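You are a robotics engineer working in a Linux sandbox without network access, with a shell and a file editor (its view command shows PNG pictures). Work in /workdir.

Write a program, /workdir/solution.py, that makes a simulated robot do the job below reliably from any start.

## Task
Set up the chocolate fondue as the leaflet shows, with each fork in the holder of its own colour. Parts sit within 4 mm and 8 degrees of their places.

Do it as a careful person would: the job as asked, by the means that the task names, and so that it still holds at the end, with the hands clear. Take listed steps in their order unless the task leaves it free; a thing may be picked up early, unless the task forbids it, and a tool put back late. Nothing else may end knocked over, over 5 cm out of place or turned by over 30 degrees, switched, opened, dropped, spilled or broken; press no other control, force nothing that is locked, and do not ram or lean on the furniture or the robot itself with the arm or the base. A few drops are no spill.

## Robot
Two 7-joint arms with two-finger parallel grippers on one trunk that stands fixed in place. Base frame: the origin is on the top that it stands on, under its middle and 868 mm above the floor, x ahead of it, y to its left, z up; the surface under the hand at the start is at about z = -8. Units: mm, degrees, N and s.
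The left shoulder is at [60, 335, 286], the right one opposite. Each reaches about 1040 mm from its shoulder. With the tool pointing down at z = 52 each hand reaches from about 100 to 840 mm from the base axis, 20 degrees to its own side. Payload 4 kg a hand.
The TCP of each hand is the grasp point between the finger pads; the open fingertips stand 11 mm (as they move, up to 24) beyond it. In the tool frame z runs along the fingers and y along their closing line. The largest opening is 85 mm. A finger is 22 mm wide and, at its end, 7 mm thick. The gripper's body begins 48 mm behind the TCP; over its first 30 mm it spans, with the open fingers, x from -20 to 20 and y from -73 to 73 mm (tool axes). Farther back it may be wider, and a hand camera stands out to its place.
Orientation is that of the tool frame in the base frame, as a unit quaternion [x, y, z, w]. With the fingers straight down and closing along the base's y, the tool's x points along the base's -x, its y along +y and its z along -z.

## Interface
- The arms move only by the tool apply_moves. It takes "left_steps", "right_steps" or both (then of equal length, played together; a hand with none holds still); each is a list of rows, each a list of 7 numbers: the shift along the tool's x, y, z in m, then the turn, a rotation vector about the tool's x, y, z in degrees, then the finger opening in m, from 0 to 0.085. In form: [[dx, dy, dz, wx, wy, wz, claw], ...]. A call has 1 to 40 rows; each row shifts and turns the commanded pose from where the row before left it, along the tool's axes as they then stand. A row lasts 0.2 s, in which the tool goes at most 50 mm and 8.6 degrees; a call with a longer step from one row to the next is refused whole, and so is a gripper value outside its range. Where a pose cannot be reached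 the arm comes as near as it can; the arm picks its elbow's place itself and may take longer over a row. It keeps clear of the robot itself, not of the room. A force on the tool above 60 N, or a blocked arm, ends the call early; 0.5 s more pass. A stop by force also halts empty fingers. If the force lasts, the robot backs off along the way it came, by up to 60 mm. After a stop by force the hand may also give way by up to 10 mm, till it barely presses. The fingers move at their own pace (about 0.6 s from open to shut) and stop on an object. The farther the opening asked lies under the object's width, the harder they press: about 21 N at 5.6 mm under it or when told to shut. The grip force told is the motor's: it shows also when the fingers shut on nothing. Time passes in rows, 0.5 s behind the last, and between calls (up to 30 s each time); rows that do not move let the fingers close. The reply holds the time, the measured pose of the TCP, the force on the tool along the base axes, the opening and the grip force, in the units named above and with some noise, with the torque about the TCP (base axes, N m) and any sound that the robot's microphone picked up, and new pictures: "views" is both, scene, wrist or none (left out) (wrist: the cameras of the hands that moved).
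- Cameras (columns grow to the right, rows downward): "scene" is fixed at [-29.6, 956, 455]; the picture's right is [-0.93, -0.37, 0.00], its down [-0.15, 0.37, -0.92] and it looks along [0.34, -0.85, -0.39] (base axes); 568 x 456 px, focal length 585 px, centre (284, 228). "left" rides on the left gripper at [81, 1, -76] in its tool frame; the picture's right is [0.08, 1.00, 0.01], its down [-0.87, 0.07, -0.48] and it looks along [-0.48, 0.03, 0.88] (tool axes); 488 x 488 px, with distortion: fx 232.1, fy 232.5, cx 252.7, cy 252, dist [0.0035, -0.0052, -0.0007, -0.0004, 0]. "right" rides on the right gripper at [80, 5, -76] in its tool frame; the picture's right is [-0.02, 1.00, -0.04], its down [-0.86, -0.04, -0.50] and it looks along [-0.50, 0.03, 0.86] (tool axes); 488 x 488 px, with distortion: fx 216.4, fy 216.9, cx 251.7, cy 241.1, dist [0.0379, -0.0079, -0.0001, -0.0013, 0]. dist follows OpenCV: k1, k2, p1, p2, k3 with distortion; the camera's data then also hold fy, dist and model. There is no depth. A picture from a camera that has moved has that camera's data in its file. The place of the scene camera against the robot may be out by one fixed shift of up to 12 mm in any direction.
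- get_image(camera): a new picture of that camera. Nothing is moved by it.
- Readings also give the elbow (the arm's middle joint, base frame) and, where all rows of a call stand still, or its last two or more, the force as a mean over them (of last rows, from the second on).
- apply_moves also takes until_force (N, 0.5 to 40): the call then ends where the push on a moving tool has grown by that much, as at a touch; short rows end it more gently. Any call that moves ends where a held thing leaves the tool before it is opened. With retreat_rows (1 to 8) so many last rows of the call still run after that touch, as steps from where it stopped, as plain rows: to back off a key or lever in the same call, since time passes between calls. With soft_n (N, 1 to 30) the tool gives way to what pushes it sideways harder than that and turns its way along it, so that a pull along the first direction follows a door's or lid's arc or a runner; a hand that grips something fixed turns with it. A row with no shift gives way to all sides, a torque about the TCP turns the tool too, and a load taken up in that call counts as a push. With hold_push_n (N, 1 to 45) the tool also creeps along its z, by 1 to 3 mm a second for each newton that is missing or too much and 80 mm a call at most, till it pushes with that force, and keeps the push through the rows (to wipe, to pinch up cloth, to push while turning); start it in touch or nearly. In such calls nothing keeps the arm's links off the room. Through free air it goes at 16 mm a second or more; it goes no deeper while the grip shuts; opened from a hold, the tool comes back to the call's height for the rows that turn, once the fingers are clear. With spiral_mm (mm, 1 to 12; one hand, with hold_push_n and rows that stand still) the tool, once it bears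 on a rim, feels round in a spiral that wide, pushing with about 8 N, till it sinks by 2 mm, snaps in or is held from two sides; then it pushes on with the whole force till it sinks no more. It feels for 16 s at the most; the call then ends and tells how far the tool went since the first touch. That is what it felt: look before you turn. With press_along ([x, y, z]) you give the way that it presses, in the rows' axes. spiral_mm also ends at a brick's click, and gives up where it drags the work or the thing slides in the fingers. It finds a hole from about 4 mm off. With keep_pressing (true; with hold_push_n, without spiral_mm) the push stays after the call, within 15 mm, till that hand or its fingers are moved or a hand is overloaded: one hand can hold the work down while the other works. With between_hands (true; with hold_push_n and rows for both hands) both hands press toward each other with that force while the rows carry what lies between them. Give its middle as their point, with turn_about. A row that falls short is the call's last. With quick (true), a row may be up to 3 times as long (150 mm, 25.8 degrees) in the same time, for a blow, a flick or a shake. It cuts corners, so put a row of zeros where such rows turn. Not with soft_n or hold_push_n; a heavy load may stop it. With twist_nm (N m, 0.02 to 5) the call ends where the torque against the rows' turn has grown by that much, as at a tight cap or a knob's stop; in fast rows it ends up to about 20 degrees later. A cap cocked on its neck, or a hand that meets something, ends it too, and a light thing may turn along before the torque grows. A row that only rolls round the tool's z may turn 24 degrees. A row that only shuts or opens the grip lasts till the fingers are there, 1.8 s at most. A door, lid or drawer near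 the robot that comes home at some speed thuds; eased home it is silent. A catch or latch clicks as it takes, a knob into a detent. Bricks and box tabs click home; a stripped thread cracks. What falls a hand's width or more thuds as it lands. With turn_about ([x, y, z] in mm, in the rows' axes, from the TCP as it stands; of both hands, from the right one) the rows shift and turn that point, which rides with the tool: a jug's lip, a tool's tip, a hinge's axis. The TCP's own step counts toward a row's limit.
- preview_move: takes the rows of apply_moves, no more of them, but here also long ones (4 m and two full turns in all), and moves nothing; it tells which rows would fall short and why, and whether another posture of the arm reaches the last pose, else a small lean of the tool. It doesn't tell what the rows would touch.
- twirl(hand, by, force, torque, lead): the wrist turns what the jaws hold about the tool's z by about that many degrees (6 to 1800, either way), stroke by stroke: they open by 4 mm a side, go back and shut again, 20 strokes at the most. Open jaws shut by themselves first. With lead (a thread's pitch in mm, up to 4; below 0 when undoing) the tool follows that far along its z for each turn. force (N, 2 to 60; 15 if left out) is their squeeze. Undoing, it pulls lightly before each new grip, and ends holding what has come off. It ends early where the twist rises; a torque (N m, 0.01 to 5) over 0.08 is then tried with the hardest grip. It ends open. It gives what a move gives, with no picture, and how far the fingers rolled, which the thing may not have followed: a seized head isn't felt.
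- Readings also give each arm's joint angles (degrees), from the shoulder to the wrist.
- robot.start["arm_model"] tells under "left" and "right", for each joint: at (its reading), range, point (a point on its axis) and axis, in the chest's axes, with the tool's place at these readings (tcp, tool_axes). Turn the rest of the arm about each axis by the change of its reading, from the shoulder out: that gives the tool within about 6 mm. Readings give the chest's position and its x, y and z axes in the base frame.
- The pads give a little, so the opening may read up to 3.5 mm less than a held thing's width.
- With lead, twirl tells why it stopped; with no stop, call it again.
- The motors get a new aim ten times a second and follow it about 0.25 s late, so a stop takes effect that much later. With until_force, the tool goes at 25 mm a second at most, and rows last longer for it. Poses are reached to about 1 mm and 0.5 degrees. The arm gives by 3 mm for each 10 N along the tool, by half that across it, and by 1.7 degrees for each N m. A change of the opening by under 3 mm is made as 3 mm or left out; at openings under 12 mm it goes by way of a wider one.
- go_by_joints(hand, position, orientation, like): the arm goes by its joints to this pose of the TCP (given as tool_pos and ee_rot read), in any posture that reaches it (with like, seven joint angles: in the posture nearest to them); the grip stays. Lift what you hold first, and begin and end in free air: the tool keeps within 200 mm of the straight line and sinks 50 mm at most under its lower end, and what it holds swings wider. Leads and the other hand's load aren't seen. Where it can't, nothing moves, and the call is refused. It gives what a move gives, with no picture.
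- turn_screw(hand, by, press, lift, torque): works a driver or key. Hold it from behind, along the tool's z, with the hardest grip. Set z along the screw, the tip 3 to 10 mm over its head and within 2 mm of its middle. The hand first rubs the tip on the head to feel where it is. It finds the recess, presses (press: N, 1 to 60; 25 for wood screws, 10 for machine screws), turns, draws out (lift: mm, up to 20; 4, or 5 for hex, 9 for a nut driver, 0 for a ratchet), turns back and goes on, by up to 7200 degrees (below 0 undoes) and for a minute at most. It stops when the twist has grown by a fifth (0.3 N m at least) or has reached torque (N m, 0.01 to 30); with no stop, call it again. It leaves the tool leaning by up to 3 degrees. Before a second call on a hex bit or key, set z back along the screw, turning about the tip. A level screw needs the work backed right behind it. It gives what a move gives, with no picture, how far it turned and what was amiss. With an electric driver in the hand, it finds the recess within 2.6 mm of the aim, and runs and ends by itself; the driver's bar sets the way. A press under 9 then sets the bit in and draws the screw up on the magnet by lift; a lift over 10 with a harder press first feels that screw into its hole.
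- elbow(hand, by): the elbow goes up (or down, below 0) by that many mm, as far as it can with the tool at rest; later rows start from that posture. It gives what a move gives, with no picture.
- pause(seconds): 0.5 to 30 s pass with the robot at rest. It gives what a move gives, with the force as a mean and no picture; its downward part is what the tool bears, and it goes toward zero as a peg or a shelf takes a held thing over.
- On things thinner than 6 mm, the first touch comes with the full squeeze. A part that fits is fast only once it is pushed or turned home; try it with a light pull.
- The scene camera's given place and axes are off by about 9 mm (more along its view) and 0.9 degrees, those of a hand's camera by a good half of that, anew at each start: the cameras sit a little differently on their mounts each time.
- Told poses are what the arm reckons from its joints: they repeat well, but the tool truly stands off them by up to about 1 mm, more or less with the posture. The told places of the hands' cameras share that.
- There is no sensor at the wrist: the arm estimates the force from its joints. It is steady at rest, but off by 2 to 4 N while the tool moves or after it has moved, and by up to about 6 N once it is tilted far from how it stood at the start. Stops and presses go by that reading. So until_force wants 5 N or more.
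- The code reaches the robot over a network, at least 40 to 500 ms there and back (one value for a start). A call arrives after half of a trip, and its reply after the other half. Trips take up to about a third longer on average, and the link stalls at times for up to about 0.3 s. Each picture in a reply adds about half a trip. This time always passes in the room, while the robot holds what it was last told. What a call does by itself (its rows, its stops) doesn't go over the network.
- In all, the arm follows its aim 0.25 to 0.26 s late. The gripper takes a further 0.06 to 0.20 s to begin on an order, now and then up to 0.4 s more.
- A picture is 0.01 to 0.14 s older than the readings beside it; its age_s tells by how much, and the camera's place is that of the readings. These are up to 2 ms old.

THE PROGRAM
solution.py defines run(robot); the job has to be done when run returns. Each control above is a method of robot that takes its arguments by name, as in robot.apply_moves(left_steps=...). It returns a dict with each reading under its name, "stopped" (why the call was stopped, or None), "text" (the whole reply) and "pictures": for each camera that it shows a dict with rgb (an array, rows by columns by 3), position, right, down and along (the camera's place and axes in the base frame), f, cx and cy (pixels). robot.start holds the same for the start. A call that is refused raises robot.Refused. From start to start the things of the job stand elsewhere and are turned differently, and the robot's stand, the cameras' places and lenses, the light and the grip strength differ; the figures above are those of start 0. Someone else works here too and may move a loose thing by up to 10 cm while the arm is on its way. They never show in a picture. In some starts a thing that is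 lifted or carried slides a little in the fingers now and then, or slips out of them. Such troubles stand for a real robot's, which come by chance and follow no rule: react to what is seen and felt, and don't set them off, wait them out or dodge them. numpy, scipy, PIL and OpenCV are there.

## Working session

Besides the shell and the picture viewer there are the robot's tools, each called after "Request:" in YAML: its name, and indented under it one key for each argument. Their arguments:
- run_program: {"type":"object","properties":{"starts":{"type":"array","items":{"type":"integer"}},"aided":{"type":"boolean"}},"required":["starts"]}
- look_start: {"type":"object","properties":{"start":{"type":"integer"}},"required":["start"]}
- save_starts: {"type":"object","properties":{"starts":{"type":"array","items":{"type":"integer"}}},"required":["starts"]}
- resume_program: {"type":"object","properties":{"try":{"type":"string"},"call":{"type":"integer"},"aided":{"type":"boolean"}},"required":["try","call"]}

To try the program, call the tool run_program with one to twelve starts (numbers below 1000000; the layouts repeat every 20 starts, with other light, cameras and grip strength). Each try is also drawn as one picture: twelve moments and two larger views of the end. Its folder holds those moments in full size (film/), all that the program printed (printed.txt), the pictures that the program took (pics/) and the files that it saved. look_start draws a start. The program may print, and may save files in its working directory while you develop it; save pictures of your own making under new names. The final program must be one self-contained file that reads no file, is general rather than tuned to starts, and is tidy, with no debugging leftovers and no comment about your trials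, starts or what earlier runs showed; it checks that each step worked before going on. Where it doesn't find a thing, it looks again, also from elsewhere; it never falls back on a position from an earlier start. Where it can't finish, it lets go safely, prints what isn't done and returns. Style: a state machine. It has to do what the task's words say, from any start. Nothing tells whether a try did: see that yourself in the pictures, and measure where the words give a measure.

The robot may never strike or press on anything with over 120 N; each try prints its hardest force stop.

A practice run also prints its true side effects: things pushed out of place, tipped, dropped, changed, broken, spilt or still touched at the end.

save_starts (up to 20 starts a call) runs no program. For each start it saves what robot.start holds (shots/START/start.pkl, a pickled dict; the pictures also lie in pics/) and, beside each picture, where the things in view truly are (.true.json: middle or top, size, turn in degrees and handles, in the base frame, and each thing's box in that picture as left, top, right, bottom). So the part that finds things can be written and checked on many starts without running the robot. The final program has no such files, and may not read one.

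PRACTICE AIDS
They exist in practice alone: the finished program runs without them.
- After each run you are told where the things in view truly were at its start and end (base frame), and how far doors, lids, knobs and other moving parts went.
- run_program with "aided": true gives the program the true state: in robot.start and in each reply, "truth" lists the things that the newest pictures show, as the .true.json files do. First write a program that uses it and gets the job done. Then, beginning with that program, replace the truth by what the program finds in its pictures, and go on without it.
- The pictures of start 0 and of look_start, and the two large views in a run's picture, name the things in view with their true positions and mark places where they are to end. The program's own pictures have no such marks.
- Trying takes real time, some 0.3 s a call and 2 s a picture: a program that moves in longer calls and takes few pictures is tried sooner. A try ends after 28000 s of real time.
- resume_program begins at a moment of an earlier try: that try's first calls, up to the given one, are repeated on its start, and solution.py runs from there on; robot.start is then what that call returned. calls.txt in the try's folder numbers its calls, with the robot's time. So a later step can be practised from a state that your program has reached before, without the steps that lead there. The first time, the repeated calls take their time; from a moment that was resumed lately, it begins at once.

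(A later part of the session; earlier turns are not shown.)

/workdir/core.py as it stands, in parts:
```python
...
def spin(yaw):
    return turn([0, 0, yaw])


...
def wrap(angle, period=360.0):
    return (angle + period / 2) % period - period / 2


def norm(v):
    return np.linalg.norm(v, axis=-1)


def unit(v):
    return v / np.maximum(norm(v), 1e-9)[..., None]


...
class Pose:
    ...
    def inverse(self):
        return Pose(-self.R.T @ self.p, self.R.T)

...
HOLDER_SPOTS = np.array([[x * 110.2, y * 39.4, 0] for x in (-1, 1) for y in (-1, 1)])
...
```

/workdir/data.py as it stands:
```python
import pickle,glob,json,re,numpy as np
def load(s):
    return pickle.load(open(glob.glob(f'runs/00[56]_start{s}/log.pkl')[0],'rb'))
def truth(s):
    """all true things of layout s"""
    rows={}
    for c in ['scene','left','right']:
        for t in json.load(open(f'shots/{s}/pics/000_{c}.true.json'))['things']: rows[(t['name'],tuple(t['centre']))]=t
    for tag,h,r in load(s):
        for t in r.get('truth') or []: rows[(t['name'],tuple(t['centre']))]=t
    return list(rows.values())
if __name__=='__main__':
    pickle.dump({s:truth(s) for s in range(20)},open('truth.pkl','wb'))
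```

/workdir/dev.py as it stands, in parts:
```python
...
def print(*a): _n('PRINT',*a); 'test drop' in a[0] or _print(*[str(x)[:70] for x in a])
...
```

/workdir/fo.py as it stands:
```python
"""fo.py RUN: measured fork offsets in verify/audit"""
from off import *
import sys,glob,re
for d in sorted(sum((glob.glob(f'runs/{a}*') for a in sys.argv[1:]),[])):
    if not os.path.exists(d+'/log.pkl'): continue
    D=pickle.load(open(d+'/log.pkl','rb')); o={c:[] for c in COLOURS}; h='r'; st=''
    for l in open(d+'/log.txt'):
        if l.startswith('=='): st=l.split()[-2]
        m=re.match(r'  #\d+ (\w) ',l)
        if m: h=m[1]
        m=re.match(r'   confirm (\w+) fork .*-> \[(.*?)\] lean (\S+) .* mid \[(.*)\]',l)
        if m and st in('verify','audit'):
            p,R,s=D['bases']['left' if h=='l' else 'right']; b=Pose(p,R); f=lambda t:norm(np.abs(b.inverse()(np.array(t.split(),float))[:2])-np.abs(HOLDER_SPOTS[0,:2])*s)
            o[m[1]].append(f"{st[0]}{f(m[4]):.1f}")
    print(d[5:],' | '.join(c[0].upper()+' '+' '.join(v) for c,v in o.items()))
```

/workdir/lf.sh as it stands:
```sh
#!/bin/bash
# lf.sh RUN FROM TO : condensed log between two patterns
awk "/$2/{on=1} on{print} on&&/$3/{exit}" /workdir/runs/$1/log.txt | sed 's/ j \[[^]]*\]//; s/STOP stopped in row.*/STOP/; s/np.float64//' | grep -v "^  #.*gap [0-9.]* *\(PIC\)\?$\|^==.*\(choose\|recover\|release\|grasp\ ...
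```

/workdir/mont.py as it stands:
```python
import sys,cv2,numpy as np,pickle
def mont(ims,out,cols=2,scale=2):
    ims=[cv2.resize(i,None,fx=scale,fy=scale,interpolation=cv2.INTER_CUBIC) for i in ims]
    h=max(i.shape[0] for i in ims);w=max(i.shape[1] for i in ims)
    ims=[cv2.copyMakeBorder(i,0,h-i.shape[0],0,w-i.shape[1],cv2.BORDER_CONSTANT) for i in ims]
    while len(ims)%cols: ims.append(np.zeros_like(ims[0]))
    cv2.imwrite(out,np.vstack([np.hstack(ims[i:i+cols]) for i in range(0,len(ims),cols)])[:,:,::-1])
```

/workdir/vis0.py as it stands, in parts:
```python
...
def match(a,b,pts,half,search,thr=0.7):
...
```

```bash
cd /workdir; cat > t36.py <<'E'
from off import *
import sys,glob,re
R=[]
for d in sorted(glob.glob('runs/01[69]*')):
    if not os.path.exists(d+'/log.pkl'): continue
    D=pickle.load(open(d+'/log.pkl','rb')); h='r'; st=''; n=0; E={e['n']:e for *_,e in D['log']}; cur={}
    for l in open(d+'/log.txt'):
        if l.startswith('=='): st=l.split()[-2]
        m=re.match(r'  #(\d+) (\w) ',l)
        if m: n,h=int(m[1]),m[2]
        m=re.match(r'   confirm (\w+) fork .*-> \[(.*?)\] lean (\S+) .* mid \[(.*)\]',l)
        if m and st in('verify','audit'):
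            p,Rb,s=D['bases']['left' if h=='l' else 'right']; b=Pose(p,Rb)
            T=[t for k in range(n-6,n+1) for t in E.get(k,{}).get('truth') or [] if t['name']==m[1]+' dipping fork' and E[k]['pictures']]
            if not T: continue
            def f(t):
                q=b.inverse()(np.array(t.split(),float)); q[:2]-=np.sign(q[:2])*np.abs(HOLDER_SPOTS[0,:2])*s; return (spin(b.yaw-T[-1]['yaw'])@q)[:2]
            if st=='verify': cur[m[1]]=[f(m[2]),f(m[4]),None,None]; R.append(cur[m[1]])
            elif cur[m[1]][2] is None: cur[m[1]][2:]=f(m[2]),f(m[4])
ang=lambda v:abs(wrap(np.degrees(np.arctan2(v[1],v[0])),180))
print('  '.join(f"{ang(r[1]):.0f}:{r[0]@unit(r[1]):.1f}/{norm(r[1]):.1f}"+(f">{ang(r[3]):.0f}:{r[2]@unit(r[3]):.1f}/{norm(r[3]):.1f}" if r[2] is not None else '') for r in sorted(R,key=lambda r:ang(r[1]))))
E
python3 t36.py; ls v | head -50
```

```text
0:-0.0/2.7>2:0.4/2.9  1:1.3/3.4>15:0.5/2.9  2:-0.4/3.1>1:0.3/3.5  4:-1.7/3.3>12:-0.2/4.0  7:-0.7/3.8  8:1.0/3.0>12:0.7/3.1  13:-0.5/2.4>28:0.4/2.6  13:0.2/3.3>12:0.4/3.2  13:0.6/2.9>13:1.3/3.0  15:-1.1/2.8>15:0.4/3.3  16:0.5/3.1>14:1.9/3.4  17:-1.5/2.5>22:-0.4/2.9  19:0.8/3.4>23:-0.1/3.0  22:0.5/3.1>35:-0.7/2.7  23:-3.2/4.5  24:-2.9/2.8>17:-0.3/3.9  27:-0.1/2.5>33:0.8/2.8  31:-0.2/2.7>37:0.1/2.8  31:0.4/3.1>31:1.1/3.3  32:-2.1/3.5>31:-1.2/4.2  32:-1.3/3.3>36:-1.0/3.3  37:-0.9/3.3>38:-0.4/3.6  38:-0.2/2.4>36:0.5/2.5  39:-0.3/2.6>27:0.8/3.0  42:-1.1/2.2>51:0.4/2.9  43:-0.1/3.0>53:-0.3/3.0  46:-2.4/4.1  49:-1.8/1.6>50:0.5/2.7  52:-0.0/3.1>51:0.7/3.1  53:-0.3/2.9>48:0.8/3.3  54:-0.7/3.6  55:0.2/3.1>57:-0.4/3.0  56:-0.3/3.3>57:1.2/3.4  58:-0.8/3.2>67:0.2/3.7  58:-1.2/3.8  58:0.8/3.7  60:0.4/2.8>57:0.8/2.9  62:-1.4/2.7>62:-0.9/3.1  63:-0.6/2.3>52:-0.3/2.7  64:-1.3/3.4>67:-0.2/4.1  65:0.6/2.6>71:0.7/2.9  66:-1.0/3.5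  69:-1.9/2.4>66:-0.4/2.9  71:-0.6/2.8>68:0.7/3.6  72:-0.4/2.9>70:1.0/3.4  72:0.1/2.9>76:0.5/3.4  72:-1.8/2.9>74:-0.6/3.4  76:-0.1/2.6>77:0.7/2.8  77:-0.8/2.8>75:0.0/3.4  77:-0.3/3.0>72:1.6/3.5  77:-0.3/2.8>71:0.6/3.1  77:0.8/3.0>72:0.8/2.9  78:0.3/2.7>79:0.6/2.9  79:-0.6/3.2>84:-0.7/3.2  80:1.2/2.7>76:0.4/2.9  80:0.3/2.8>79:0.2/2.9  84:1.0/3.0>81:0.8/2.8  84:-2.2/4.8  84:-0.7/4.4  85:-0.9/2.9>79:0.7/3.5  86:-1.2/2.5>85:0.0/3.2  88:-0.3/2.7>86:0.2/2.9  88:-1.3/2.6>82:-1.3/2.9  90:-0.3/2.8>81:0.3/3.1
a.png
b.png
c.png
fork.png
scene0.png
scene12.png
scene16.png
scene4.png
scene8.png
```

Request:
run_program:
  starts: [70,71,72,74,75,76,77,78,79,80,88,81]
  aided: true

```text
start 70: the program ran to its end; ended at 804 s after 337 calls; force stops 0; side effects: none; picture: runs/020_start70/film.png
truly, at the start (base frame, mm): burner cup middle [246.0, 383.0, 20.0], turned 88.0 degrees; fuel paste tub middle [216.0, 232.0, 24.0], turned 128.0 degrees; flame ring middle [197.0, 164.0, 16.0], turned 12.0 degrees; iron leg middle [258.0, 162.0, 56.0], turned 83.0 degrees; iron leg middle [292.0, 135.0, 56.0], turned -123.0 degrees; iron leg middle [377.0, 129.0, 56.0], turned -52.0 degrees; pot ring middle [313.0, 274.0, 23.0], turned -85.0 degrees; chocolate pot middle [344.0, -383.0, 40.0], turned -134.0 degrees; green dipping fork middle [230.0, -229.0, 83.0], turned -85.0 degrees; red dipping fork middle [235.0, -288.0, 83.0], turned -85.0 degrees; blue dipping fork middle [240.0, -347.0, 83.0], turned -85.0 degrees; yellow dipping fork middle [246.0, -406.0, 83.0], turned -85.0 degrees; nutcracker lever middle [612.0, 305.0, 217.0], turned to -0.0 degrees (shut 0.0, open 62.0); citrus press lever middle [596.0, 554.0, 340.0], turned to -0.0 degrees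 (shut 0.0, open 65.0); orange half middle [304.0, 494.0, 26.0], turned 95.0 degrees; leaflet middle [544.0, -70.0, 128.0], turned -87.0 degrees
truly, at the end (base frame, mm): burner cup middle [266.0, -27.0, 37.0], turned 169.0 degrees; fuel paste tub middle [268.0, -28.0, 45.0], turned -167.0 degrees; flame ring middle [268.0, -28.0, 60.0], turned -132.0 degrees; iron leg middle [327.0, -22.0, 74.0], turned 103.0 degrees; iron leg middle [230.0, 23.0, 74.0], turned 152.0 degrees; iron leg middle [240.0, -83.0, 74.0], turned -47.0 degrees; pot ring middle [261.0, -19.0, 115.0], turned 35.0 degrees; chocolate pot middle [267.0, -53.0, 138.0], turned -86.0 degrees; green dipping fork middle [238.0, -143.0, 101.0], turned 12.0 degrees; red dipping fork middle [296.0, 83.0, 101.0], turned -20.0 degrees; blue dipping fork middle [314.0, -136.0, 101.0], turned -104.0 degrees; yellow dipping fork middle [219.0, 78.0, 101.0], turned -110.0 degrees; orange half middle [289.0, 662.0, 26.0], turned 95.0 degrees
truly, parts that move: nutcracker lever turns from 0 (shut) to 62 (open) degrees: -0 at the start, -0 to -0 on the way, -0 at the end; citrus press lever turns from 0 (shut) to 65 (open) degrees: -0 at the start, -0 to -0 on the way, -0 at the end; oat flaker crank turns from 0 (shut) to 360 (open) degrees: 0 at the start, 0 to 0 on the way, 0 at the end
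The fondue is set up.

start 71: the program ran to its end; ended at 862 s after 398 calls; force stops 0; side effects: none; picture: runs/020_start71/film.png
truly, at the start (base frame, mm): burner cup middle [401.0, 331.0, 19.0], turned 30.0 degrees; fuel paste tub middle [267.0, 398.0, 18.0], turned 66.0 degrees; flame ring middle [292.0, 303.0, 16.0], turned 154.0 degrees; iron leg middle [325.0, 150.0, 54.0], turned 106.0 degrees; iron leg middle [375.0, 143.0, 54.0], turned 123.0 degrees; iron leg middle [436.0, 101.0, 54.0], turned -124.0 degrees; pot ring middle [395.0, 239.0, 22.0], turned -96.0 degrees; chocolate pot middle [319.0, -403.0, 39.0], turned -126.0 degrees; green dipping fork middle [225.0, -212.0, 79.0], turned -96.0 degrees; red dipping fork middle [219.0, -268.0, 79.0], turned -96.0 degrees; blue dipping fork middle [213.0, -323.0, 79.0], turned -96.0 degrees; yellow dipping fork middle [207.0, -379.0, 79.0], turned -96.0 degrees; leaflet middle [555.0, -149.0, 128.0], turned -96.0 degrees; nutcracker lever middle [694.0, 227.0, 197.0], turned to -0.0 degrees (shut 0.0, open 62.0); citrus press lever middle [728.0, 475.0, 326.0], turned to -0.0 degrees (shut 0.0, open 65.0); granite base middle [296.0, -32.0, 34.0], turned -96.0 degrees
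truly, at the end (base frame, mm): iron leg middle [354.0, -38.0, 70.0], turned 117.0 degrees; iron leg middle [273.0, 21.0, 70.0], turned 140.0 degrees; pot ring middle [292.0, -24.0, 110.0], turned 24.0 degrees; chocolate pot middle [292.0, -59.0, 132.0], turned -97.0 degrees; green dipping fork middle [247.0, -129.0, 96.0], turned -102.0 degrees; red dipping fork middle [343.0, 71.0, 96.0], turned -135.0 degrees; blue dipping fork middle [321.0, -142.0, 96.0], turned -176.0 degrees; yellow dipping fork middle [272.0, 79.0, 96.0], turned 35.0 degrees; oat flaker crank middle [655.0, -563.0, 93.0], turned to 0.0 degrees (shut 0.0, open 360.0); raclette pan middle [268.0, 787.0, 6.0], turned -6.0 degrees
truly, parts that move: nutcracker lever turns from 0 (shut) to 62 (open) degrees: -0 at the start, -0 to -0 on the way, -0 at the end; citrus press lever turns from 0 (shut) to 65 (open) degrees: -0 at the start, -0 to -0 on the way, -0 at the end; oat flaker crank turns from 0 (shut) to 360 (open) degrees: 0 at the start, 0 to 0 on the way, 0 at the end; linen drawer slides from 0 (shut) to 361 (open) mm: 0 at the start, 0 to 0 on the way, 0 at the end; fondue fork drawer slides from 0 (shut) to 361 (open) mm: 0 at the start, 0 to 0 on the way, 0 at the end
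blue fork: it slipped out of the fingers
The fondue is set up.

start 72: the program ran to its end; ended at 902 s after 335 calls; force stops 0; side effects: none; picture: runs/020_start72/film.png
truly, at the start (base frame, mm): burner cup middle [229.0, 210.0, 19.0], turned 32.0 degrees; fuel paste tub middle [246.0, 276.0, 22.0], turned -179.0 degrees; flame ring middle [237.0, 348.0, 15.0], turned -150.0 degrees; iron leg middle [276.0, 176.0, 53.0], turned -31.0 degrees; iron leg middle [337.0, 208.0, 53.0], turned 108.0 degrees; iron leg middle [376.0, 187.0, 53.0], turned 148.0 degrees; pot ring middle [344.0, 313.0, 21.0], turned -43.0 degrees; chocolate pot middle [390.0, -262.0, 38.0], turned -95.0 degrees; green dipping fork middle [284.0, -168.0, 78.0], turned -83.0 degrees; red dipping fork middle [290.0, -223.0, 78.0], turned -83.0 degrees; blue dipping fork middle [297.0, -279.0, 78.0], turned -83.0 degrees; yellow dipping fork middle [303.0, -334.0, 78.0], turned -83.0 degrees; citrus press lever middle [620.0, 613.0, 325.0], turned to -0.0 degrees (shut 0.0, open 65.0); nutcracker lever middle [643.0, 364.0, 202.0], turned to -0.0 degrees (shut 0.0, open 62.0); orange half middle [334.0, 547.0, 26.0], turned 97.0 degrees; citrus press middle [581.0, 608.0, 92.0], turned -83.0 degrees
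truly, at the end (base frame, mm): burner cup middle [313.0, 23.0, 35.0], turned -51.0 degrees; fuel paste tub middle [313.0, 23.0, 43.0], turned 96.0 degrees; flame ring middle [313.0, 22.0, 56.0], turned -129.0 degrees; iron leg middle [290.0, -31.0, 70.0], turned -114.0 degrees; iron leg middle [278.0, 68.0, 70.0], turned 24.0 degrees; iron leg middle [369.0, 29.0, 70.0], turned 170.0 degrees; pot ring middle [321.0, 24.0, 108.0], turned -83.0 degrees; chocolate pot middle [316.0, -4.0, 130.0], turned -82.0 degrees; green dipping fork middle [289.0, -88.0, 95.0], turned 134.0 degrees; red dipping fork middle [334.0, 129.0, 95.0], turned -90.0 degrees; blue dipping fork middle [362.0, -74.0, 95.0], turned -166.0 degrees; yellow dipping fork middle [265.0, 123.0, 95.0], turned -62.0 degrees; juice glass middle [209.0, 624.0, 36.0], turned 97.0 degrees; orange half middle [315.0, 707.0, 26.0], turned 97.0 degrees
truly, parts that move: citrus press lever turns from 0 (shut) to 65 (open) degrees: -0 at the start, -0 to -0 on the way, -0 at the end; nutcracker lever turns from 0 (shut) to 62 (open) degrees: -0 at the start, -0 to -0 on the way, -0 at the end; oat flaker crank turns from 0 (shut) to 360 (open) degrees: 0 at the start, 0 to 0 on the way, 0 at the end
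The fondue is set up.

start 74: the program ran to its end; ended at 949 s after 378 calls; force stops 0; side effects: none; picture: runs/020_start74/film.png
truly, at the start (base frame, mm): burner cup middle [218.0, 156.0, 21.0], turned -12.0 degrees; fuel paste tub middle [231.0, 282.0, 25.0], turned -116.0 degrees; flame ring middle [334.0, 323.0, 18.0], turned -133.0 degrees; iron leg middle [282.0, 107.0, 56.0], turned 105.0 degrees; iron leg middle [314.0, 116.0, 56.0], turned 10.0 degrees; iron leg middle [387.0, 76.0, 56.0], turned -135.0 degrees; pot ring middle [355.0, 218.0, 24.0], turned -95.0 degrees; chocolate pot middle [359.0, -371.0, 41.0], turned -142.0 degrees; green dipping fork middle [190.0, -239.0, 81.0], turned -86.0 degrees; red dipping fork middle [195.0, -292.0, 81.0], turned -95.0 degrees; blue dipping fork middle [190.0, -347.0, 81.0], turned -95.0 degrees; yellow dipping fork middle [186.0, -403.0, 81.0], turned -94.0 degrees; leaflet middle [524.0, -96.0, 131.0], turned -94.0 degrees; granite base middle [265.0, -55.0, 36.0], turned -95.0 degrees; fondue board middle [283.0, -56.0, 22.0], turned -95.0 degrees; nutcracker lever middle [655.0, 215.0, 199.0], turned to -0.0 degrees (shut 0.0, open 62.0)
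truly, at the end (base frame, mm): burner cup middle [265.0, -54.0, 38.0], turned -77.0 degrees; flame ring middle [265.0, -55.0, 59.0], turned 86.0 degrees; iron leg middle [322.0, -59.0, 72.0], turned 11.0 degrees; iron leg middle [240.0, -3.0, 72.0], turned -84.0 degrees; iron leg middle [231.0, -102.0, 72.0], turned 131.0 degrees; pot ring middle [260.0, -61.0, 111.0], turned 146.0 degrees; chocolate pot middle [263.0, -80.0, 133.0], turned -94.0 degrees; green dipping fork middle [219.0, -153.0, 98.0], turned -88.0 degrees; red dipping fork middle [313.0, 46.0, 98.0], turned -83.0 degrees; blue dipping fork middle [293.0, -164.0, 98.0], turned -159.0 degrees; yellow dipping fork middle [238.0, 54.0, 98.0], turned -86.0 degrees
truly, parts that move: nutcracker lever turns from 0 (shut) to 62 (open) degrees: -0 at the start, -0 to -0 on the way, -0 at the end; oat flaker crank turns from 0 (shut) to 360 (open) degrees: 0 at the start, 0 to 0 on the way, 0 at the end; citrus press lever turns from 0 (shut) to 65 (open) degrees: -0 at the start, -0 to -0 on the way, -0 at the end; nut mill crank turns from 0 (shut) to 360 (open) degrees: 0 at the start, 0 to 0 on the way, 0 at the end
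The yellow fork may have moved.
The fondue is set up.

start 75: the program ran to its end; ended at 2101 s after 739 calls; force stops 0; side effects: none; picture: runs/020_start75/film.png
truly, at the start (base frame, mm): burner cup middle [203.0, 257.0, 17.0], turned -64.0 degrees; fuel paste tub middle [206.0, 338.0, 20.0], turned -8.0 degrees; flame ring middle [201.0, 467.0, 13.0], turned -36.0 degrees; iron leg middle [281.0, 227.0, 51.0], turned 41.0 degrees; iron leg middle [313.0, 244.0, 51.0], turned 143.0 degrees; iron leg middle [405.0, 239.0, 51.0], turned -124.0 degrees; pot ring middle [324.0, 385.0, 19.0], turned 83.0 degrees; chocolate pot middle [424.0, -264.0, 36.0], turned 79.0 degrees; green dipping fork middle [256.0, -109.0, 77.0], turned -85.0 degrees; red dipping fork middle [261.0, -165.0, 77.0], turned -85.0 degrees; blue dipping fork middle [266.0, -221.0, 77.0], turned -85.0 degrees; yellow dipping fork middle [271.0, -276.0, 77.0], turned -85.0 degrees; citrus press lever middle [616.0, 664.0, 335.0], turned to -0.0 degrees (shut 0.0, open 65.0); nutcracker lever middle [628.0, 414.0, 191.0], turned to -0.0 degrees (shut 0.0, open 62.0); leaflet middle [561.0, 114.0, 126.0], turned -87.0 degrees; orange half middle [326.0, 603.0, 24.0], turned 95.0 degrees
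truly, at the end (base frame, mm): burner cup middle [290.0, 82.0, 33.0], turned -133.0 degrees; fuel paste tub middle [291.0, 82.0, 41.0], turned 14.0 degrees; flame ring middle [291.0, 81.0, 54.0], turned 5.0 degrees; iron leg middle [257.0, 129.0, 68.0], turned -48.0 degrees; iron leg middle [348.0, 87.0, 68.0], turned 58.0 degrees; iron leg middle [266.0, 29.0, 68.0], turned 148.0 degrees; pot ring middle [324.0, 385.0, 19.0], turned 83.0 degrees; chocolate pot middle [424.0, -264.0, 36.0], turned 79.0 degrees; green dipping fork middle [256.0, -109.0, 77.0], turned -85.0 degrees; red dipping fork middle [261.0, -165.0, 77.0], turned -85.0 degrees; blue dipping fork middle [266.0, -221.0, 77.0], turned -85.0 degrees; yellow dipping fork middle [272.0, -276.0, 77.0], turned -85.0 degrees; juice glass middle [195.0, 582.0, 37.0], turned 107.0 degrees
truly, parts that move: citrus press lever turns from 0 (shut) to 65 (open) degrees: -0 at the start, -0 to -0 on the way, -0 at the end; nutcracker lever turns from 0 (shut) to 62 (open) degrees: -0 at the start, -0 to -0 on the way, -0 at the end; oat flaker crank turns from 0 (shut) to 360 (open) degrees: 0 at the start, 0 to 0 on the way, 0 at the end; nut mill crank turns from 0 (shut) to 360 (open) degrees: 0 at the start, 0 to 0 on the way, 0 at the end
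The leg may have moved.
The burner cup may have moved.
burner cup: neither hand can get at it
The burner cup may have moved.
burner cup: the fingers shut to 0.0 mm
burner cup: the fingers shut to 0.0 mm
The burner cup may have moved.
burner cup: the fingers shut to 0.0 mm
The burner cup may have moved.
burner cup: the fingers shut to 0.0 mm
The burner cup may have moved.
burner cup: the fingers shut to 0.0 mm
The burner cup may have moved.
burner cup: the fingers shut to 0.0 mm
The burner cup may have moved.
The burner cup may have moved.
burner cup: the right arm did not get where it was sent
The burner cup may have moved.
burner cup: neither hand can get at it
The burner cup may have moved.
burner cup: neither hand can get at it
Not done: burner cup, pot ring, pot, red fork, yellow fork, green fork

start 76: the program ran to its end; ended at 855 s after 335 calls; force stops 0; side effects: none; picture: runs/020_start76/film.png
truly, at the start (base frame, mm): burner cup middle [267.0, 338.0, 19.0], turned -81.0 degrees; fuel paste tub middle [258.0, 454.0, 23.0], turned -176.0 degrees; flame ring middle [323.0, 432.0, 16.0], turned -33.0 degrees; iron leg middle [289.0, 209.0, 55.0], turned 61.0 degrees; iron leg middle [353.0, 198.0, 55.0], turned 106.0 degrees; iron leg middle [417.0, 229.0, 55.0], turned -142.0 degrees; pot ring middle [382.0, 332.0, 22.0], turned -41.0 degrees; chocolate pot middle [452.0, -314.0, 40.0], turned 12.0 degrees; green dipping fork middle [255.0, -153.0, 82.0], turned -90.0 degrees; red dipping fork middle [255.0, -211.0, 82.0], turned -90.0 degrees; blue dipping fork middle [255.0, -269.0, 82.0], turned -90.0 degrees; yellow dipping fork middle [254.0, -327.0, 82.0], turned -90.0 degrees; citrus press lever middle [690.0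, 589.0, 331.0], turned to -0.0 degrees (shut 0.0, open 65.0); orange half middle [396.0, 559.0, 26.0], turned 90.0 degrees; orange half middle [396.0, 640.0, 26.0], turned 90.0 degrees; breakfast board middle [396.0, 629.0, 2.0], turned 90.0 degrees
truly, at the end (base frame, mm): burner cup middle [310.0, 42.0, 37.0], turned 23.0 degrees; fuel paste tub middle [310.0, 42.0, 45.0], turned 93.0 degrees; flame ring middle [309.0, 42.0, 59.0], turned -135.0 degrees; iron leg middle [279.0, -11.0, 73.0], turned -29.0 degrees; iron leg middle [370.0, 41.0, 73.0], turned 16.0 degrees; iron leg middle [279.0, 94.0, 73.0], turned -127.0 degrees; pot ring middle [306.0, 49.0, 114.0], turned 30.0 degrees; chocolate pot middle [309.0, 16.0, 136.0], turned -91.0 degrees; green dipping fork middle [267.0, -68.0, 100.0], turned 135.0 degrees; red dipping fork middle [346.0, 149.0, 100.0], turned -59.0 degrees; blue dipping fork middle [348.0, -65.0, 100.0], turned 180.0 degrees; yellow dipping fork middle [269.0, 148.0, 100.0], turned 103.0 degrees; juice glass middle [281.0, 651.0, 38.0], turned 90.0 degrees
truly, parts that move: citrus press lever turns from 0 (shut) to 65 (open) degrees: -0 at the start, -0 to -0 on the way, -0 at the end; nutcracker lever turns from 0 (shut) to 62 (open) degrees: -0 at the start, -0 to -0 on the way, -0 at the end; nut mill crank turns from 0 (shut) to 360 (open) degrees: 0 at the start, 0 to 0 on the way, 0 at the end; oat flaker crank turns from 0 (shut) to 360 (open) degrees: 0 at the start, 0 to 0 on the way, 0 at the end
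The fondue is set up.

start 77: the program ran to its end; ended at 798 s after 368 calls; force stops 0; side effects: none; picture: runs/020_start77/film.png
truly, at the start (base frame, mm): burner cup middle [230.0, 455.0, 19.0], turned 154.0 degrees; fuel paste tub middle [238.0, 341.0, 23.0], turned -165.0 degrees; flame ring middle [315.0, 479.0, 16.0], turned 152.0 degrees; iron leg middle [274.0, 254.0, 55.0], turned 135.0 degrees; iron leg middle [371.0, 248.0, 55.0], turned 101.0 degrees; iron leg middle [407.0, 233.0, 55.0], turned 70.0 degrees; pot ring middle [370.0, 373.0, 22.0], turned -91.0 degrees; chocolate pot middle [407.0, -232.0, 40.0], turned -58.0 degrees; green dipping fork middle [235.0, -106.0, 82.0], turned -91.0 degrees; red dipping fork middle [234.0, -164.0, 82.0], turned -91.0 degrees; blue dipping fork middle [240.0, -232.0, 82.0], turned 1.0 degrees; yellow dipping fork middle [231.0, -280.0, 82.0], turned -91.0 degrees; citrus press lever middle [683.0, 627.0, 338.0], turned to -0.0 degrees (shut 0.0, open 65.0); nutcracker lever middle [672.0, 378.0, 217.0], turned to -0.0 degrees (shut 0.0, open 62.0); leaflet middle [580.0, 80.0, 128.0], turned -98.0 degrees; granite base middle [292.0, 86.0, 35.0], turned -91.0 degrees
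truly, at the end (base frame, mm): burner cup middle [292.0, 85.0, 37.0], turned 64.0 degrees; flame ring middle [293.0, 86.0, 58.0], turned 89.0 degrees; iron leg middle [264.0, 138.0, 72.0], turned 89.0 degrees; iron leg middle [261.0, 35.0, 72.0], turned 10.0 degrees; iron leg middle [352.0, 85.0, 72.0], turned -22.0 degrees; pot ring middle [287.0, 78.0, 113.0], turned 149.0 degrees; chocolate pot middle [292.0, 60.0, 136.0], turned -91.0 degrees; green dipping fork middle [251.0, -18.0, 99.0], turned 176.0 degrees; red dipping fork middle [335.0, 191.0, 99.0], turned -126.0 degrees; blue dipping fork middle [328.0, -26.0, 99.0], turned 44.0 degrees; yellow dipping fork middle [253.0, 193.0, 99.0], turned -33.0 degrees; juice glass middle [274.0, 696.0, 39.0], turned 89.0 degrees
truly, parts that move: citrus press lever turns from 0 (shut) to 65 (open) degrees: -0 at the start, -0 to -0 on the way, -0 at the end; nutcracker lever turns from 0 (shut) to 62 (open) degrees: -0 at the start, -0 to -0 on the way, -0 at the end; oat flaker crank turns from 0 (shut) to 360 (open) degrees: 0 at the start, 0 to 0 on the way, 0 at the end
The fondue is set up.

start 78: the program ran to its end; ended at 932 s after 354 calls; force stops 0; side effects: none; picture: runs/020_start78/film.png
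truly, at the start (base frame, mm): burner cup middle [247.0, 353.0, 20.0], turned 79.0 degrees; fuel paste tub middle [213.0, 265.0, 24.0], turned -165.0 degrees; flame ring middle [209.0, 183.0, 16.0], turned 65.0 degrees; iron leg middle [279.0, 136.0, 55.0], turned 70.0 degrees; iron leg middle [325.0, 156.0, 55.0], turned 33.0 degrees; iron leg middle [392.0, 160.0, 55.0], turned 13.0 degrees; pot ring middle [345.0, 256.0, 23.0], turned -90.0 degrees; chocolate pot middle [207.0, -487.0, 35.0], turned -173.0 degrees; green dipping fork middle [225.0, -225.0, 82.0], turned -90.0 degrees; red dipping fork middle [225.0, -282.0, 82.0], turned -90.0 degrees; blue dipping fork middle [226.0, -340.0, 82.0], turned -90.0 degrees; yellow dipping fork middle [226.0, -398.0, 82.0], turned -90.0 degrees; citrus press lever middle [652.0, 521.0, 342.0], turned to -0.0 degrees (shut 0.0, open 65.0); nutcracker lever middle [644.0, 271.0, 205.0], turned to -0.0 degrees (shut 0.0, open 62.0); citrus press middle [610.0, 521.0, 97.0], turned -90.0 degrees; orange half middle [356.0, 485.0, 26.0], turned 90.0 degrees
truly, at the end (base frame, mm): burner cup middle [276.0, -32.0, 37.0], turned 168.0 degrees; fuel paste tub middle [276.0, -31.0, 45.0], turned -44.0 degrees; flame ring middle [276.0, -32.0, 59.0], turned -45.0 degrees; iron leg middle [246.0, 19.0, 73.0], turned 71.0 degrees; iron leg middle [335.0, -32.0, 73.0], turned -57.0 degrees; iron leg middle [246.0, -84.0, 73.0], turned -76.0 degrees; pot ring middle [272.0, -39.0, 113.0], turned 151.0 degrees; chocolate pot middle [277.0, -58.0, 136.0], turned -88.0 degrees; green dipping fork middle [238.0, -143.0, 99.0], turned 0.0 degrees; red dipping fork middle [311.0, 74.0, 99.0], turned -45.0 degrees; blue dipping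 fork middle [316.0, -137.0, 99.0], turned -165.0 degrees; yellow dipping fork middle [239.0, 77.0, 99.0], turned -58.0 degrees
truly, parts that move: citrus press lever turns from 0 (shut) to 65 (open) degrees: -0 at the start, -0 to -0 on the way, -0 at the end; nutcracker lever turns from 0 (shut) to 62 (open) degrees: -0 at the start, -0 to -0 on the way, -0 at the end; oat flaker crank turns from 0 (shut) to 360 (open) degrees: 0 at the start, 0 to 0 on the way, 0 at the end
The burner cup may have moved.
The fondue is set up.

start 79: the program ran to its end; ended at 869 s after 395 calls; force stops 0; side effects: none; picture: runs/020_start79/film.png
truly, at the start (base frame, mm): burner cup middle [187.0, 449.0, 19.0], turned 27.0 degrees; fuel paste tub middle [186.0, 225.0, 23.0], turned -123.0 degrees; flame ring middle [282.0, 468.0, 15.0], turned 31.0 degrees; iron leg middle [244.0, 223.0, 56.0], turned -163.0 degrees; iron leg middle [291.0, 220.0, 56.0], turned -171.0 degrees; iron leg middle [390.0, 223.0, 56.0], turned 24.0 degrees; pot ring middle [299.0, 350.0, 22.0], turned 83.0 degrees; chocolate pot middle [368.0, -216.0, 40.0], turned 129.0 degrees; green dipping fork middle [245.0, -151.0, 83.0], turned -84.0 degrees; red dipping fork middle [252.0, -210.0, 83.0], turned -84.0 degrees; blue dipping fork middle [259.0, -269.0, 83.0], turned -84.0 degrees; yellow dipping fork middle [265.0, -328.0, 83.0], turned -84.0 degrees; citrus press lever middle [589.0, 641.0, 323.0], turned to -0.0 degrees (shut 0.0, open 65.0); leaflet middle [565.0, 48.0, 127.0], turned -81.0 degrees; granite base middle [277.0, 52.0, 35.0], turned -84.0 degrees; nutcracker lever middle [608.0, 392.0, 190.0], turned to -0.0 degrees (shut 0.0, open 62.0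)
truly, at the end (base frame, mm): burner cup middle [277.0, 52.0, 37.0], turned 62.0 degrees; fuel paste tub middle [277.0, 53.0, 45.0], turned 161.0 degrees; flame ring middle [276.0, 53.0, 59.0], turned -85.0 degrees; iron leg middle [338.0, 59.0, 73.0], turned -142.0 degrees; iron leg middle [240.0, 101.0, 73.0], turned 180.0 degrees; iron leg middle [252.0, -4.0, 73.0], turned -58.0 degrees; pot ring middle [273.0, 43.0, 115.0], turned 157.0 degrees; chocolate pot middle [280.0, 27.0, 138.0], turned -83.0 degrees; green dipping fork middle [250.0, -60.0, 101.0], turned -73.0 degrees; red dipping fork middle [301.0, 164.0, 101.0], turned -44.0 degrees; blue dipping fork middle [328.0, -57.0, 101.0], turned -125.0 degrees; yellow dipping fork middle [227.0, 160.0, 101.0], turned -63.0 degrees; juice glass middle [178.0, 654.0, 40.0], turned 96.0 degrees; raclette pan middle [169.0, 856.0, 5.0], turned 6.0 degrees; orange half middle [284.0, 740.0, 26.0], turned 96.0 degrees; raclette pan middle [72.0, 845.0, 5.0], turned 6.0 degrees
truly, parts that move: citrus press lever turns from 0 (shut) to 65 (open) degrees: -0 at the start, -0 to -0 on the way, -0 at the end; nutcracker lever turns from 0 (shut) to 62 (open) degrees: -0 at the start, -0 to -0 on the way, -0 at the end; nut mill crank turns from 0 (shut) to 360 (open) degrees: 0 at the start, 0 to 0 on the way, 0 at the end; oat flaker crank turns from 0 (shut) to 360 (open) degrees: 0 at the start, 0 to 0 on the way, 0 at the end
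fuel tub: it slipped out of the fingers
The fuel tub may have moved.
The fondue is set up.

start 80: the program ran to its end; ended at 786 s after 345 calls; force stops 0; side effects: none; picture: runs/020_start80/film.png
truly, at the start (base frame, mm): burner cup middle [225.0, 268.0, 16.0], turned 160.0 degrees; fuel paste tub middle [269.0, 489.0, 20.0], turned 49.0 degrees; flame ring middle [203.0, 465.0, 13.0], turned -59.0 degrees; iron leg middle [261.0, 240.0, 53.0], turned -100.0 degrees; iron leg middle [313.0, 238.0, 53.0], turned -110.0 degrees; iron leg middle [378.0, 233.0, 53.0], turned -121.0 degrees; pot ring middle [318.0, 389.0, 19.0], turned 20.0 degrees; chocolate pot middle [452.0, -234.0, 37.0], turned 86.0 degrees; green dipping fork middle [241.0, -126.0, 80.0], turned 170.0 degrees; red dipping fork middle [244.0, -185.0, 80.0], turned -87.0 degrees; blue dipping fork middle [248.0, -244.0, 80.0], turned -87.0 degrees; yellow dipping fork middle [251.0, -303.0, 80.0], turned -87.0 degrees; citrus press lever middle [630.0, 646.0, 332.0], turned to -0.0 degrees (shut 0.0, open 65.0); nutcracker lever middle [639.0, 396.0, 211.0], turned to -0.0 degrees (shut 0.0, open 62.0); leaflet middle [586.0, 79.0, 124.0], turned -89.0 degrees; granite base middle [283.0, 75.0, 32.0], turned -87.0 degrees
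truly, at the end (base frame, mm): burner cup middle [284.0, 75.0, 34.0], turned 148.0 degrees; fuel paste tub middle [283.0, 75.0, 42.0], turned -173.0 degrees; iron leg middle [345.0, 78.0, 71.0], turned 174.0 degrees; iron leg middle [249.0, 126.0, 71.0], turned 164.0 degrees; iron leg middle [255.0, 20.0, 71.0], turned 152.0 degrees; pot ring middle [279.0, 67.0, 112.0], turned 153.0 degrees; chocolate pot middle [285.0, 48.0, 136.0], turned -88.0 degrees; green dipping fork middle [250.0, -35.0, 98.0], turned -171.0 degrees; red dipping fork middle [314.0, 187.0, 98.0], turned -71.0 degrees; blue dipping fork middle [330.0, -31.0, 98.0], turned 172.0 degrees; yellow dipping fork middle [239.0, 185.0, 98.0], turned -68.0 degrees; orange half middle [328.0, 757.0, 22.0], turned 93.0 degrees
truly, parts that move: citrus press lever turns from 0 (shut) to 65 (open) degrees: -0 at the start, -0 to -0 on the way, -0 at the end; nutcracker lever turns from 0 (shut) to 62 (open) degrees: -0 at the start, -0 to -0 on the way, -0 at the end; oat flaker crank turns from 0 (shut) to 360 (open) degrees: 0 at the start, 0 to 0 on the way, 0 at the end
The fondue is set up.

start 88: the program ran to its end; ended at 1538 s after 575 calls; force stops 0; side effects: none; picture: runs/020_start88/film.png
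truly, at the start (base frame, mm): burner cup middle [210.0, 111.0, 15.0], turned -80.0 degrees; fuel paste tub middle [180.0, 204.0, 19.0], turned -81.0 degrees; flame ring middle [167.0, 341.0, 12.0], turned -156.0 degrees; iron leg middle [297.0, 102.0, 50.0], turned -163.0 degrees; iron leg middle [331.0, 139.0, 50.0], turned 98.0 degrees; iron leg middle [397.0, 103.0, 50.0], turned 55.0 degrees; pot ring middle [331.0, 235.0, 18.0], turned -83.0 degrees; chocolate pot middle [385.0, -274.0, 35.0], turned 128.0 degrees; green dipping fork middle [267.0, -248.0, 76.0], turned -83.0 degrees; red dipping fork middle [273.0, -304.0, 76.0], turned -83.0 degrees; blue dipping fork middle [280.0, -361.0, 76.0], turned -83.0 degrees; yellow dipping fork middle [287.0, -417.0, 76.0], turned -83.0 degrees; nutcracker lever middle [631.0, 288.0, 217.0], turned to -0.0 degrees (shut 0.0, open 62.0); granite base middle [295.0, -55.0, 30.0], turned -83.0 degrees; leaflet middle [587.0, -99.0, 124.0], turned -90.0 degrees; citrus press lever middle [604.0, 537.0, 329.0], turned to -0.0 degrees (shut 0.0, open 65.0)
truly, at the end (base frame, mm): burner cup middle [296.0, -54.0, 32.0], turned -119.0 degrees; flame ring middle [295.0, -55.0, 53.0], turned -127.0 degrees; iron leg middle [353.0, -47.0, 67.0], turned 13.0 degrees; iron leg middle [264.0, -59.0, 32.0], turned 178.0 degrees; pot ring middle [331.0, 235.0, 18.0], turned -83.0 degrees; chocolate pot middle [385.0, -274.0, 35.0], turned 128.0 degrees; green dipping fork middle [267.0, -248.0, 76.0], turned -83.0 degrees; red dipping fork middle [273.0, -304.0, 76.0], turned -83.0 degrees; blue dipping fork middle [280.0, -361.0, 76.0], turned -83.0 degrees; yellow dipping fork middle [287.0, -417.0, 76.0], turned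 -83.0 degrees; raclette pan middle [181.0, 749.0, 2.0], turned 7.0 degrees; raclette pan middle [84.0, 737.0, 2.0], turned 7.0 degrees
truly, parts that move: nutcracker lever turns from 0 (shut) to 62 (open) degrees: -0 at the start, -0 to -0 on the way, -0 at the end; citrus press lever turns from 0 (shut) to 65 (open) degrees: -0 at the start, -0 to -0 on the way, -0 at the end; oat flaker crank turns from 0 (shut) to 360 (open) degrees: 0 at the start, 0 to 0 on the way, 0 at the end; nut mill crank turns from 0 (shut) to 360 (open) degrees: 0 at the start, 0 to 0 on the way, 0 at the end
flame ring: it slipped out of the fingers
leg 3: neither hand can get at it
The leg may have moved.
The leg may have moved.
leg 3: not found
Not done: leg 3, pot ring, pot, red fork, yellow fork, green fork, blu

start 81: the program ran to its end; ended at 776 s after 345 calls; force stops 0; side effects: none; picture: runs/020_start81/film.png
truly, at the start (base frame, mm): burner cup middle [207.0, 242.0, 15.0], turned 83.0 degrees; fuel paste tub middle [203.0, 497.0, 13.0], turned 36.0 degrees; flame ring middle [191.0, 373.0, 11.0], turned 109.0 degrees; iron leg middle [261.0, 229.0, 51.0], turned -85.0 degrees; iron leg middle [314.0, 234.0, 51.0], turned -143.0 degrees; iron leg middle [366.0, 220.0, 51.0], turned -175.0 degrees; pot ring middle [312.0, 370.0, 18.0], turned 128.0 degrees; chocolate pot middle [345.0, -201.0, 35.0], turned -21.0 degrees; green dipping fork middle [237.0, -138.0, 77.0], turned -85.0 degrees; red dipping fork middle [242.0, -196.0, 77.0], turned 99.0 degrees; blue dipping fork middle [248.0, -254.0, 77.0], turned -85.0 degrees; yellow dipping fork middle [253.0, -312.0, 77.0], turned -85.0 degrees; citrus press lever middle [595.0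, 642.0, 317.0], turned to -0.0 degrees (shut 0.0, open 65.0); nutcracker lever middle [612.0, 393.0, 195.0], turned to -0.0 degrees (shut 0.0, open 62.0); granite base middle [272.0, 60.0, 30.0], turned -85.0 degrees; leaflet middle [569.0, 93.0, 123.0], turned -83.0 degrees
truly, at the end (base frame, mm): burner cup middle [272.0, 61.0, 32.0], turned 59.0 degrees; fuel paste tub middle [272.0, 60.0, 40.0], turned 167.0 degrees; flame ring middle [272.0, 60.0, 54.0], turned 94.0 degrees; iron leg middle [332.0, 66.0, 68.0], turned -109.0 degrees; iron leg middle [237.0, 109.0, 68.0], turned -137.0 degrees; iron leg middle [247.0, 5.0, 68.0], turned 146.0 degrees; pot ring middle [280.0, 62.0, 109.0], turned -85.0 degrees; chocolate pot middle [274.0, 35.0, 131.0], turned -85.0 degrees; green dipping fork middle [243.0, -55.0, 95.0], turned 9.0 degrees; red dipping fork middle [299.0, 175.0, 95.0], turned 136.0 degrees; juice glass middle [185.0, 665.0, 31.0], turned 95.0 degrees
truly, parts that move: citrus press lever turns from 0 (shut) to 65 (open) degrees: -0 at the start, -0 to -0 on the way, -0 at the end; nutcracker lever turns from 0 (shut) to 62 (open) degrees: -0 at the start, -0 to -0 on the way, -0 at the end; oat flaker crank turns from 0 (shut) to 360 (open) degrees: 0 at the start, 0 to 0 on the way, 0 at the end
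The fondue is set up.
```

```bash
cd /workdir; python3 rep.py 020; python3 mv.py 020; ./lf.sh 020_start75 "leg 3 verify" "neither" | head -30
```

```text
020_start70 forks 3.6/2 2.8/1 2.6/2 2.9/2 | 
020_start71 forks 3.2/2 3.1/2 2.1/2 4.2/2 | SLIP blue fork/lift#342 z188
020_start72 forks 2.5/2 3.3/2 2.8/2 3.2/2 | 
020_start74 forks 3.5/3 4.0/2 1.0/2 4.1/2 | 
020_start75 forks 139.4/0 83.7/0 195.5/0 250.6/0 | 
020_start76 forks 2.3/2 2.8/2 2.6/2 2.5/2 | 
020_start77 forks 3.2/2 3.2/3 3.2/2 3.1/2 | 
020_start78 forks 2.7/2 3.0/2 2.5/2 3.3/2 | 
020_start79 forks 4.0/2 1.2/2 5.4/2 3.9/2 | SLIP fuel tub/lift#98 z102; slide leg 1/seat#194 [ 0 -1  3] tilt0
020_start80 forks 2.5/2 3.1/2 2.5/2 2.6/2 | 
020_start81 forks 3.7/3 3.3/2 2.5/2 2.3/2 | 
020_start88 forks 139.6/0 83.7/0 196.8/0 253.2/0 | SLIP flame ring/lift#119 z62; slide leg 1/lift#174 [-1  1 15] tilt0; slide leg 1/seat#180 [ 3 -1 -1] tilt4
020_start78 burner cup [247. 353.  20.] -> [272. 336.  20.] tilt 0 #70-72 t=205 burner cup approach tool [246. 352.  72.]
020_start79 fuel paste t [187. 225.  23.] -> [197. 279.  23.] tilt 0 #124-126 t=298 fuel tub approach tool [188. 227. 101.]
== leg 3 verify t=495.1
     TRUE iron leg [257.0, 129.0, 68.0] z [21.0, 115.0] tilt 0 yaw -48.0
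   confirm leg v1 sup 0.65 n 57 d [-0.5 0.2 -0.0] -> [256.8 129.1 21.2] lean 0.9 yaw -84.7 mid [256.4 128.5 67.9]
   confirm leg v1 sup 0.44 n 34 False
== leg 3 audit t=497.7
     TRUE iron leg [266.0, 29.0, 68.0] z [21.0, 115.0] tilt 0 yaw 148.0
     TRUE iron leg [266.0, 29.0, 68.0] z [21.0, 115.0] tilt 0 yaw 148.0
   confirm burner cup v4 sup 0.58 n 52 False
   confirm fuel tub v4 sup 0.00 n 0 None
   confirm flame ring v4 sup 0.85 n 311 d [0.3 -0.2 0.1] -> [291.9 81.4 45.8] lean 0.5 yaw 50.3 mid [291.9 81.4 54.2]
   confirm leg v4 sup 0.66 n 231 d [0.1 0.8 -0.0] -> [266.0 28.7 21.2] lean 0.1 yaw -84.7 mid [266.0 28.7 67.9]
   confirm leg v4 sup 0.75 n 179 d [1.9 -1.2 0.0] -> [348.4 86.2 21.3] lean 0.5 yaw -84.7 mid [348.2 86.5 68.0]
   confirm leg v4 sup 0.66 n 164 d [0.5 -0.1 -0.0] -> [257.3 129.0 21.2] lean 0.4 yaw -84.7 mid [257.0 129.0 67.9]
   confirm burner cup v4 sup 0.58 n 52 False
   INSPECT burner cup mid [291.4 82.0 34.5] lean 1
   fallen burner cup 0.52 lead 0.044 @[378.8 110.0 43.5] lean 87.9 [0.99 0.09 0.04]
   INSPECTED ('[378.8 110.0 43.5]', 87.9, 'VAGUE', '[0.99 0.09 0.04]')
  plan REST burner cup right [5 -18 -0] held [0 70 0] open 72 cost 16.1 place [393.0 -149.5 28.1] lean 90.0 yaw 95.3
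== burner cup approach t=538.2
     TRUE burner cup [290.0, 82.0, 33.0] z [21.0, 45.0] tilt 0 yaw -133.0
     TRUE burner cup [290.0, 82.0, 33.0] z [21.0, 45.0] tilt 0 yaw -133.0
   confirm burner cup v1 sup 0.18 n 57 False
PRINT The burner cup may have moved.
   INSPECT burner cup mid [378.8 110.0 43.5] lean 88
     TRUE burner cup [290.0, 82.0, 33.0] z [21.0, 45.0] tilt 0 yaw -133.0
     TRUE burner cup [290.0, 82.0, 33.0] z [21.0, 45.0] tilt 0 yaw -133.0
     TRUE burner cup [290.0, 82.0, 33.0] z [21.0, 45.0] tilt 0 yaw -133.0
     TRUE burner cup [290.0, 82.0, 33.0] z [21.0, 45.0] tilt 0 yaw -133.0
   fallen burner cup 0.72 lead 0.071 @[478.1 16.3 63.0] lean 86.0 [1.00 0.05 0.07]
   INSPECTED ('[478.1 16.3 63.0]', 86.0, '', '[1.00 0.05 0.07]')
```

```bash
cd /workdir && ./lf.sh 020_start88 "flame ring lift" "not found" | grep -v "TRUE\|   hold\|part rel\|confirm.* d \[" | head -70
```

```text
  #119 r ap 8 p [169.9 335.3 62.0] a [-50.9 -40.3 -0.3] F [2.0 -0.8 -2.5] gap 0.0 STOP
PRINT flame ring: it slipped out of the fingers
== flame ring search t=281.3
   standing flame ring 0.93 [166.4 339.6 2.7] lean 0.4 yaw -20.8
  plan flame ring right [-51 -40 -0] held [-30 -40 0] open 78 cost 30.5 place [295.3 -54.1 43.0] lean 0.0 yaw 7.0
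== flame ring approach t=333.8
   confirm pot ring v1 sup 0.00 n 0 None
== flame ring carry t=356.3
== flame ring seat t=362.6
  #157 r ap 14 until p [302.0 -56.8 69.9] a [-23.0 -40.0 -0.0] F [2.9 -0.7 0.3] gap 52.1 STOP
  #158 r ap 7 until p [302.1 -56.9 69.9] a [-23.0 -40.0 -0.0] F [2.9 -0.5 0.6] gap 52.1 STOP
== flame ring verify t=375.2
  plan leg 1 right [-82 -5 0] held [-83 -5 0] open 38 cost 8.9 place [272.4 -108.0 19.0] lean 0.0 yaw -173.0
== leg 1 approach t=377.3
== leg 1 carry t=402.9
== leg 1 seat t=411.8
  #177 r ap 4 until p [272.5 -106.7 126.0] a [-255.5 -5.0 -0.3] F [0.7 0.3 -0.4] gap 13.9 STOP
  #178 r ap 3 until p [272.9 -107.0 126.0] a [-255.5 -5.1 -0.0] F [1.8 1.2 -0.7] gap 13.9 STOP
  #179 r ap 21 until p [272.5 -106.7 125.9] a [-255.5 -5.1 0.1] F [0.2 0.0 0.7] gap 13.9 STOP
== leg 1 verify t=422.2
  plan leg 2 right [-143 0 -0] held [-142 0 0] open 38 cost 8.8 place [353.4 -47.0 19.0] lean 0.0 yaw -83.0
== leg 2 approach t=424.9
== leg 2 carry t=448.8
== leg 2 seat t=454.8
  #199 r ap 16 until p [353.5 -46.5 97.4] a [-225.6 -0.0 0.1] F [0.6 0.4 0.5] gap 13.9 STOP
  #200 r ap 7 until p [353.5 -46.5 97.4] a [-225.6 -0.1 0.2] F [0.4 1.2 0.2] gap 13.9 STOP
== leg 2 verify t=468.4
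   confirm leg v1 sup 0.21 n 61 False
== leg 2 audit t=470.7
   confirm fuel tub v4 sup 0.00 n 0 None
   confirm leg v4 sup 0.14 n 234 False
   confirm leg v4 sup 0.14 n 234 False
   INSPECT leg mid [274.0 -106.5 66.2] lean 1
   fallen leg 0.46 lead 0.014 @[266.2 -70.7 36.6] lean 82.1 [0.27 -0.95 0.14]
   INSPECTED False
  plan leg 1 right [-225 -0 0] held [135 0 0] open 38 cost 9.1 place [272.4 -108.0 19.0] lean 0.0 yaw 22.0
== leg 1 approach t=506.5
== leg 1 carry t=535.9
== leg 1 seat t=541.2
  #236 r ap 16 until p [272.6 -107.8 95.2] a [-202.8 -0.2 -0.2] F [0.5 -0.5 -0.8] gap 13.9 STOP
  #237 r ap 7 until p [272.6 -107.9 95.2] a [-202.8 -0.2 -0.2] F [1.2 -0.9 -0.8] gap 13.9 STOP
== leg 1 verify t=555.2
== leg 3 search t=557.5
   fallen leg 0.55 lead 0.042 @[475.9 -195.4 46.2] lean 96.1 [0.08 -0.99 -0.11]
   INSPECT leg mid [475.9 -195.4 46.2] lean 96
   fallen leg 0.45 lead 0.003 @[501.7 -201.7 93.0] lean 15.9 [0.16 0.22 0.96]
   INSPECTED False
   fallen leg 0.54 lead 0.000 @[470.5 -204.0 53.2] lean 109.6 [0.25 0.91 -0.34]
   INSPECT leg mid [470.5 -204.0 53.2] lean 110
   fallen leg 0.45 lead 0.028 @[502.7 -200.8 102.0] lean 22.0 [0.12 0.35 0.93]
   INSPECTED False
   fallen leg 0.43 lead 0.017 @[148.1 338.7 36.9] lean 104.1 [-0.22 0.94 -0.24]
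   fallen leg 0.54 lead 0.062 @[495.9 -178.2 127.1] lean 26.5 [-0.40 0.19 0.89]
   INSPECT leg mid [495.9 -178.2 127.1] lean 27
   fallen leg 0.48 lead 0.088 @[503.1 -199.8 119.1] lean 135.4 [-0.01 -0.70 -0.71]
   INSPECTED False
   fallen leg 0.53 lead 0.025 @[482.3 -221.1 88.7] lean 15.4 [-0.26 -0.06 0.96]
   INSPECT leg mid [482.3 -221.1 88.7] lean 15
   fallen leg 0.49 lead 0.044 @[508.6 -239.2 116.6] lean 155.3 [-0.18 -0.38 -0.91]
   INSPECTED ('[508.6 -239.2 116.6]', 155.3, 'VAGUE', '[-0.18 -0.38 -0.91]')
   INSPECT leg mid [508.6 -239.2 116.6] lean 155
   fallen leg 0.44 lead 0.014 @[510.7 -213.7 94.6] lean 165.4 [-0.24 0.06 -0.97]
   INSPECTED False
PRINT leg 3: neither hand can get at it
== leg 3 search t=893.1
   fallen leg 0.53 lead 0.059 @[464.6 -204.0 61.2] lean 61.8 [-0.36 -0.81 0.47]
   INSPECT leg mid [464.6 -204.0 61.2] lean 62
   fallen leg 0.52 lead 0.005 @[500.9 -208.0 91.2] lean 20.7 [0.13 0.33 0.94]
   INSPECTED ('[500.9 -208.0 91.2]', 20.7, '', '[0.13 0.33 0.94]')
  plan leg 3 right [11 4 -18] held [-60 15 0] open 38 cost 21.2 place [260.1 -7.4 19.0] lean 0.0 yaw 22.0
```

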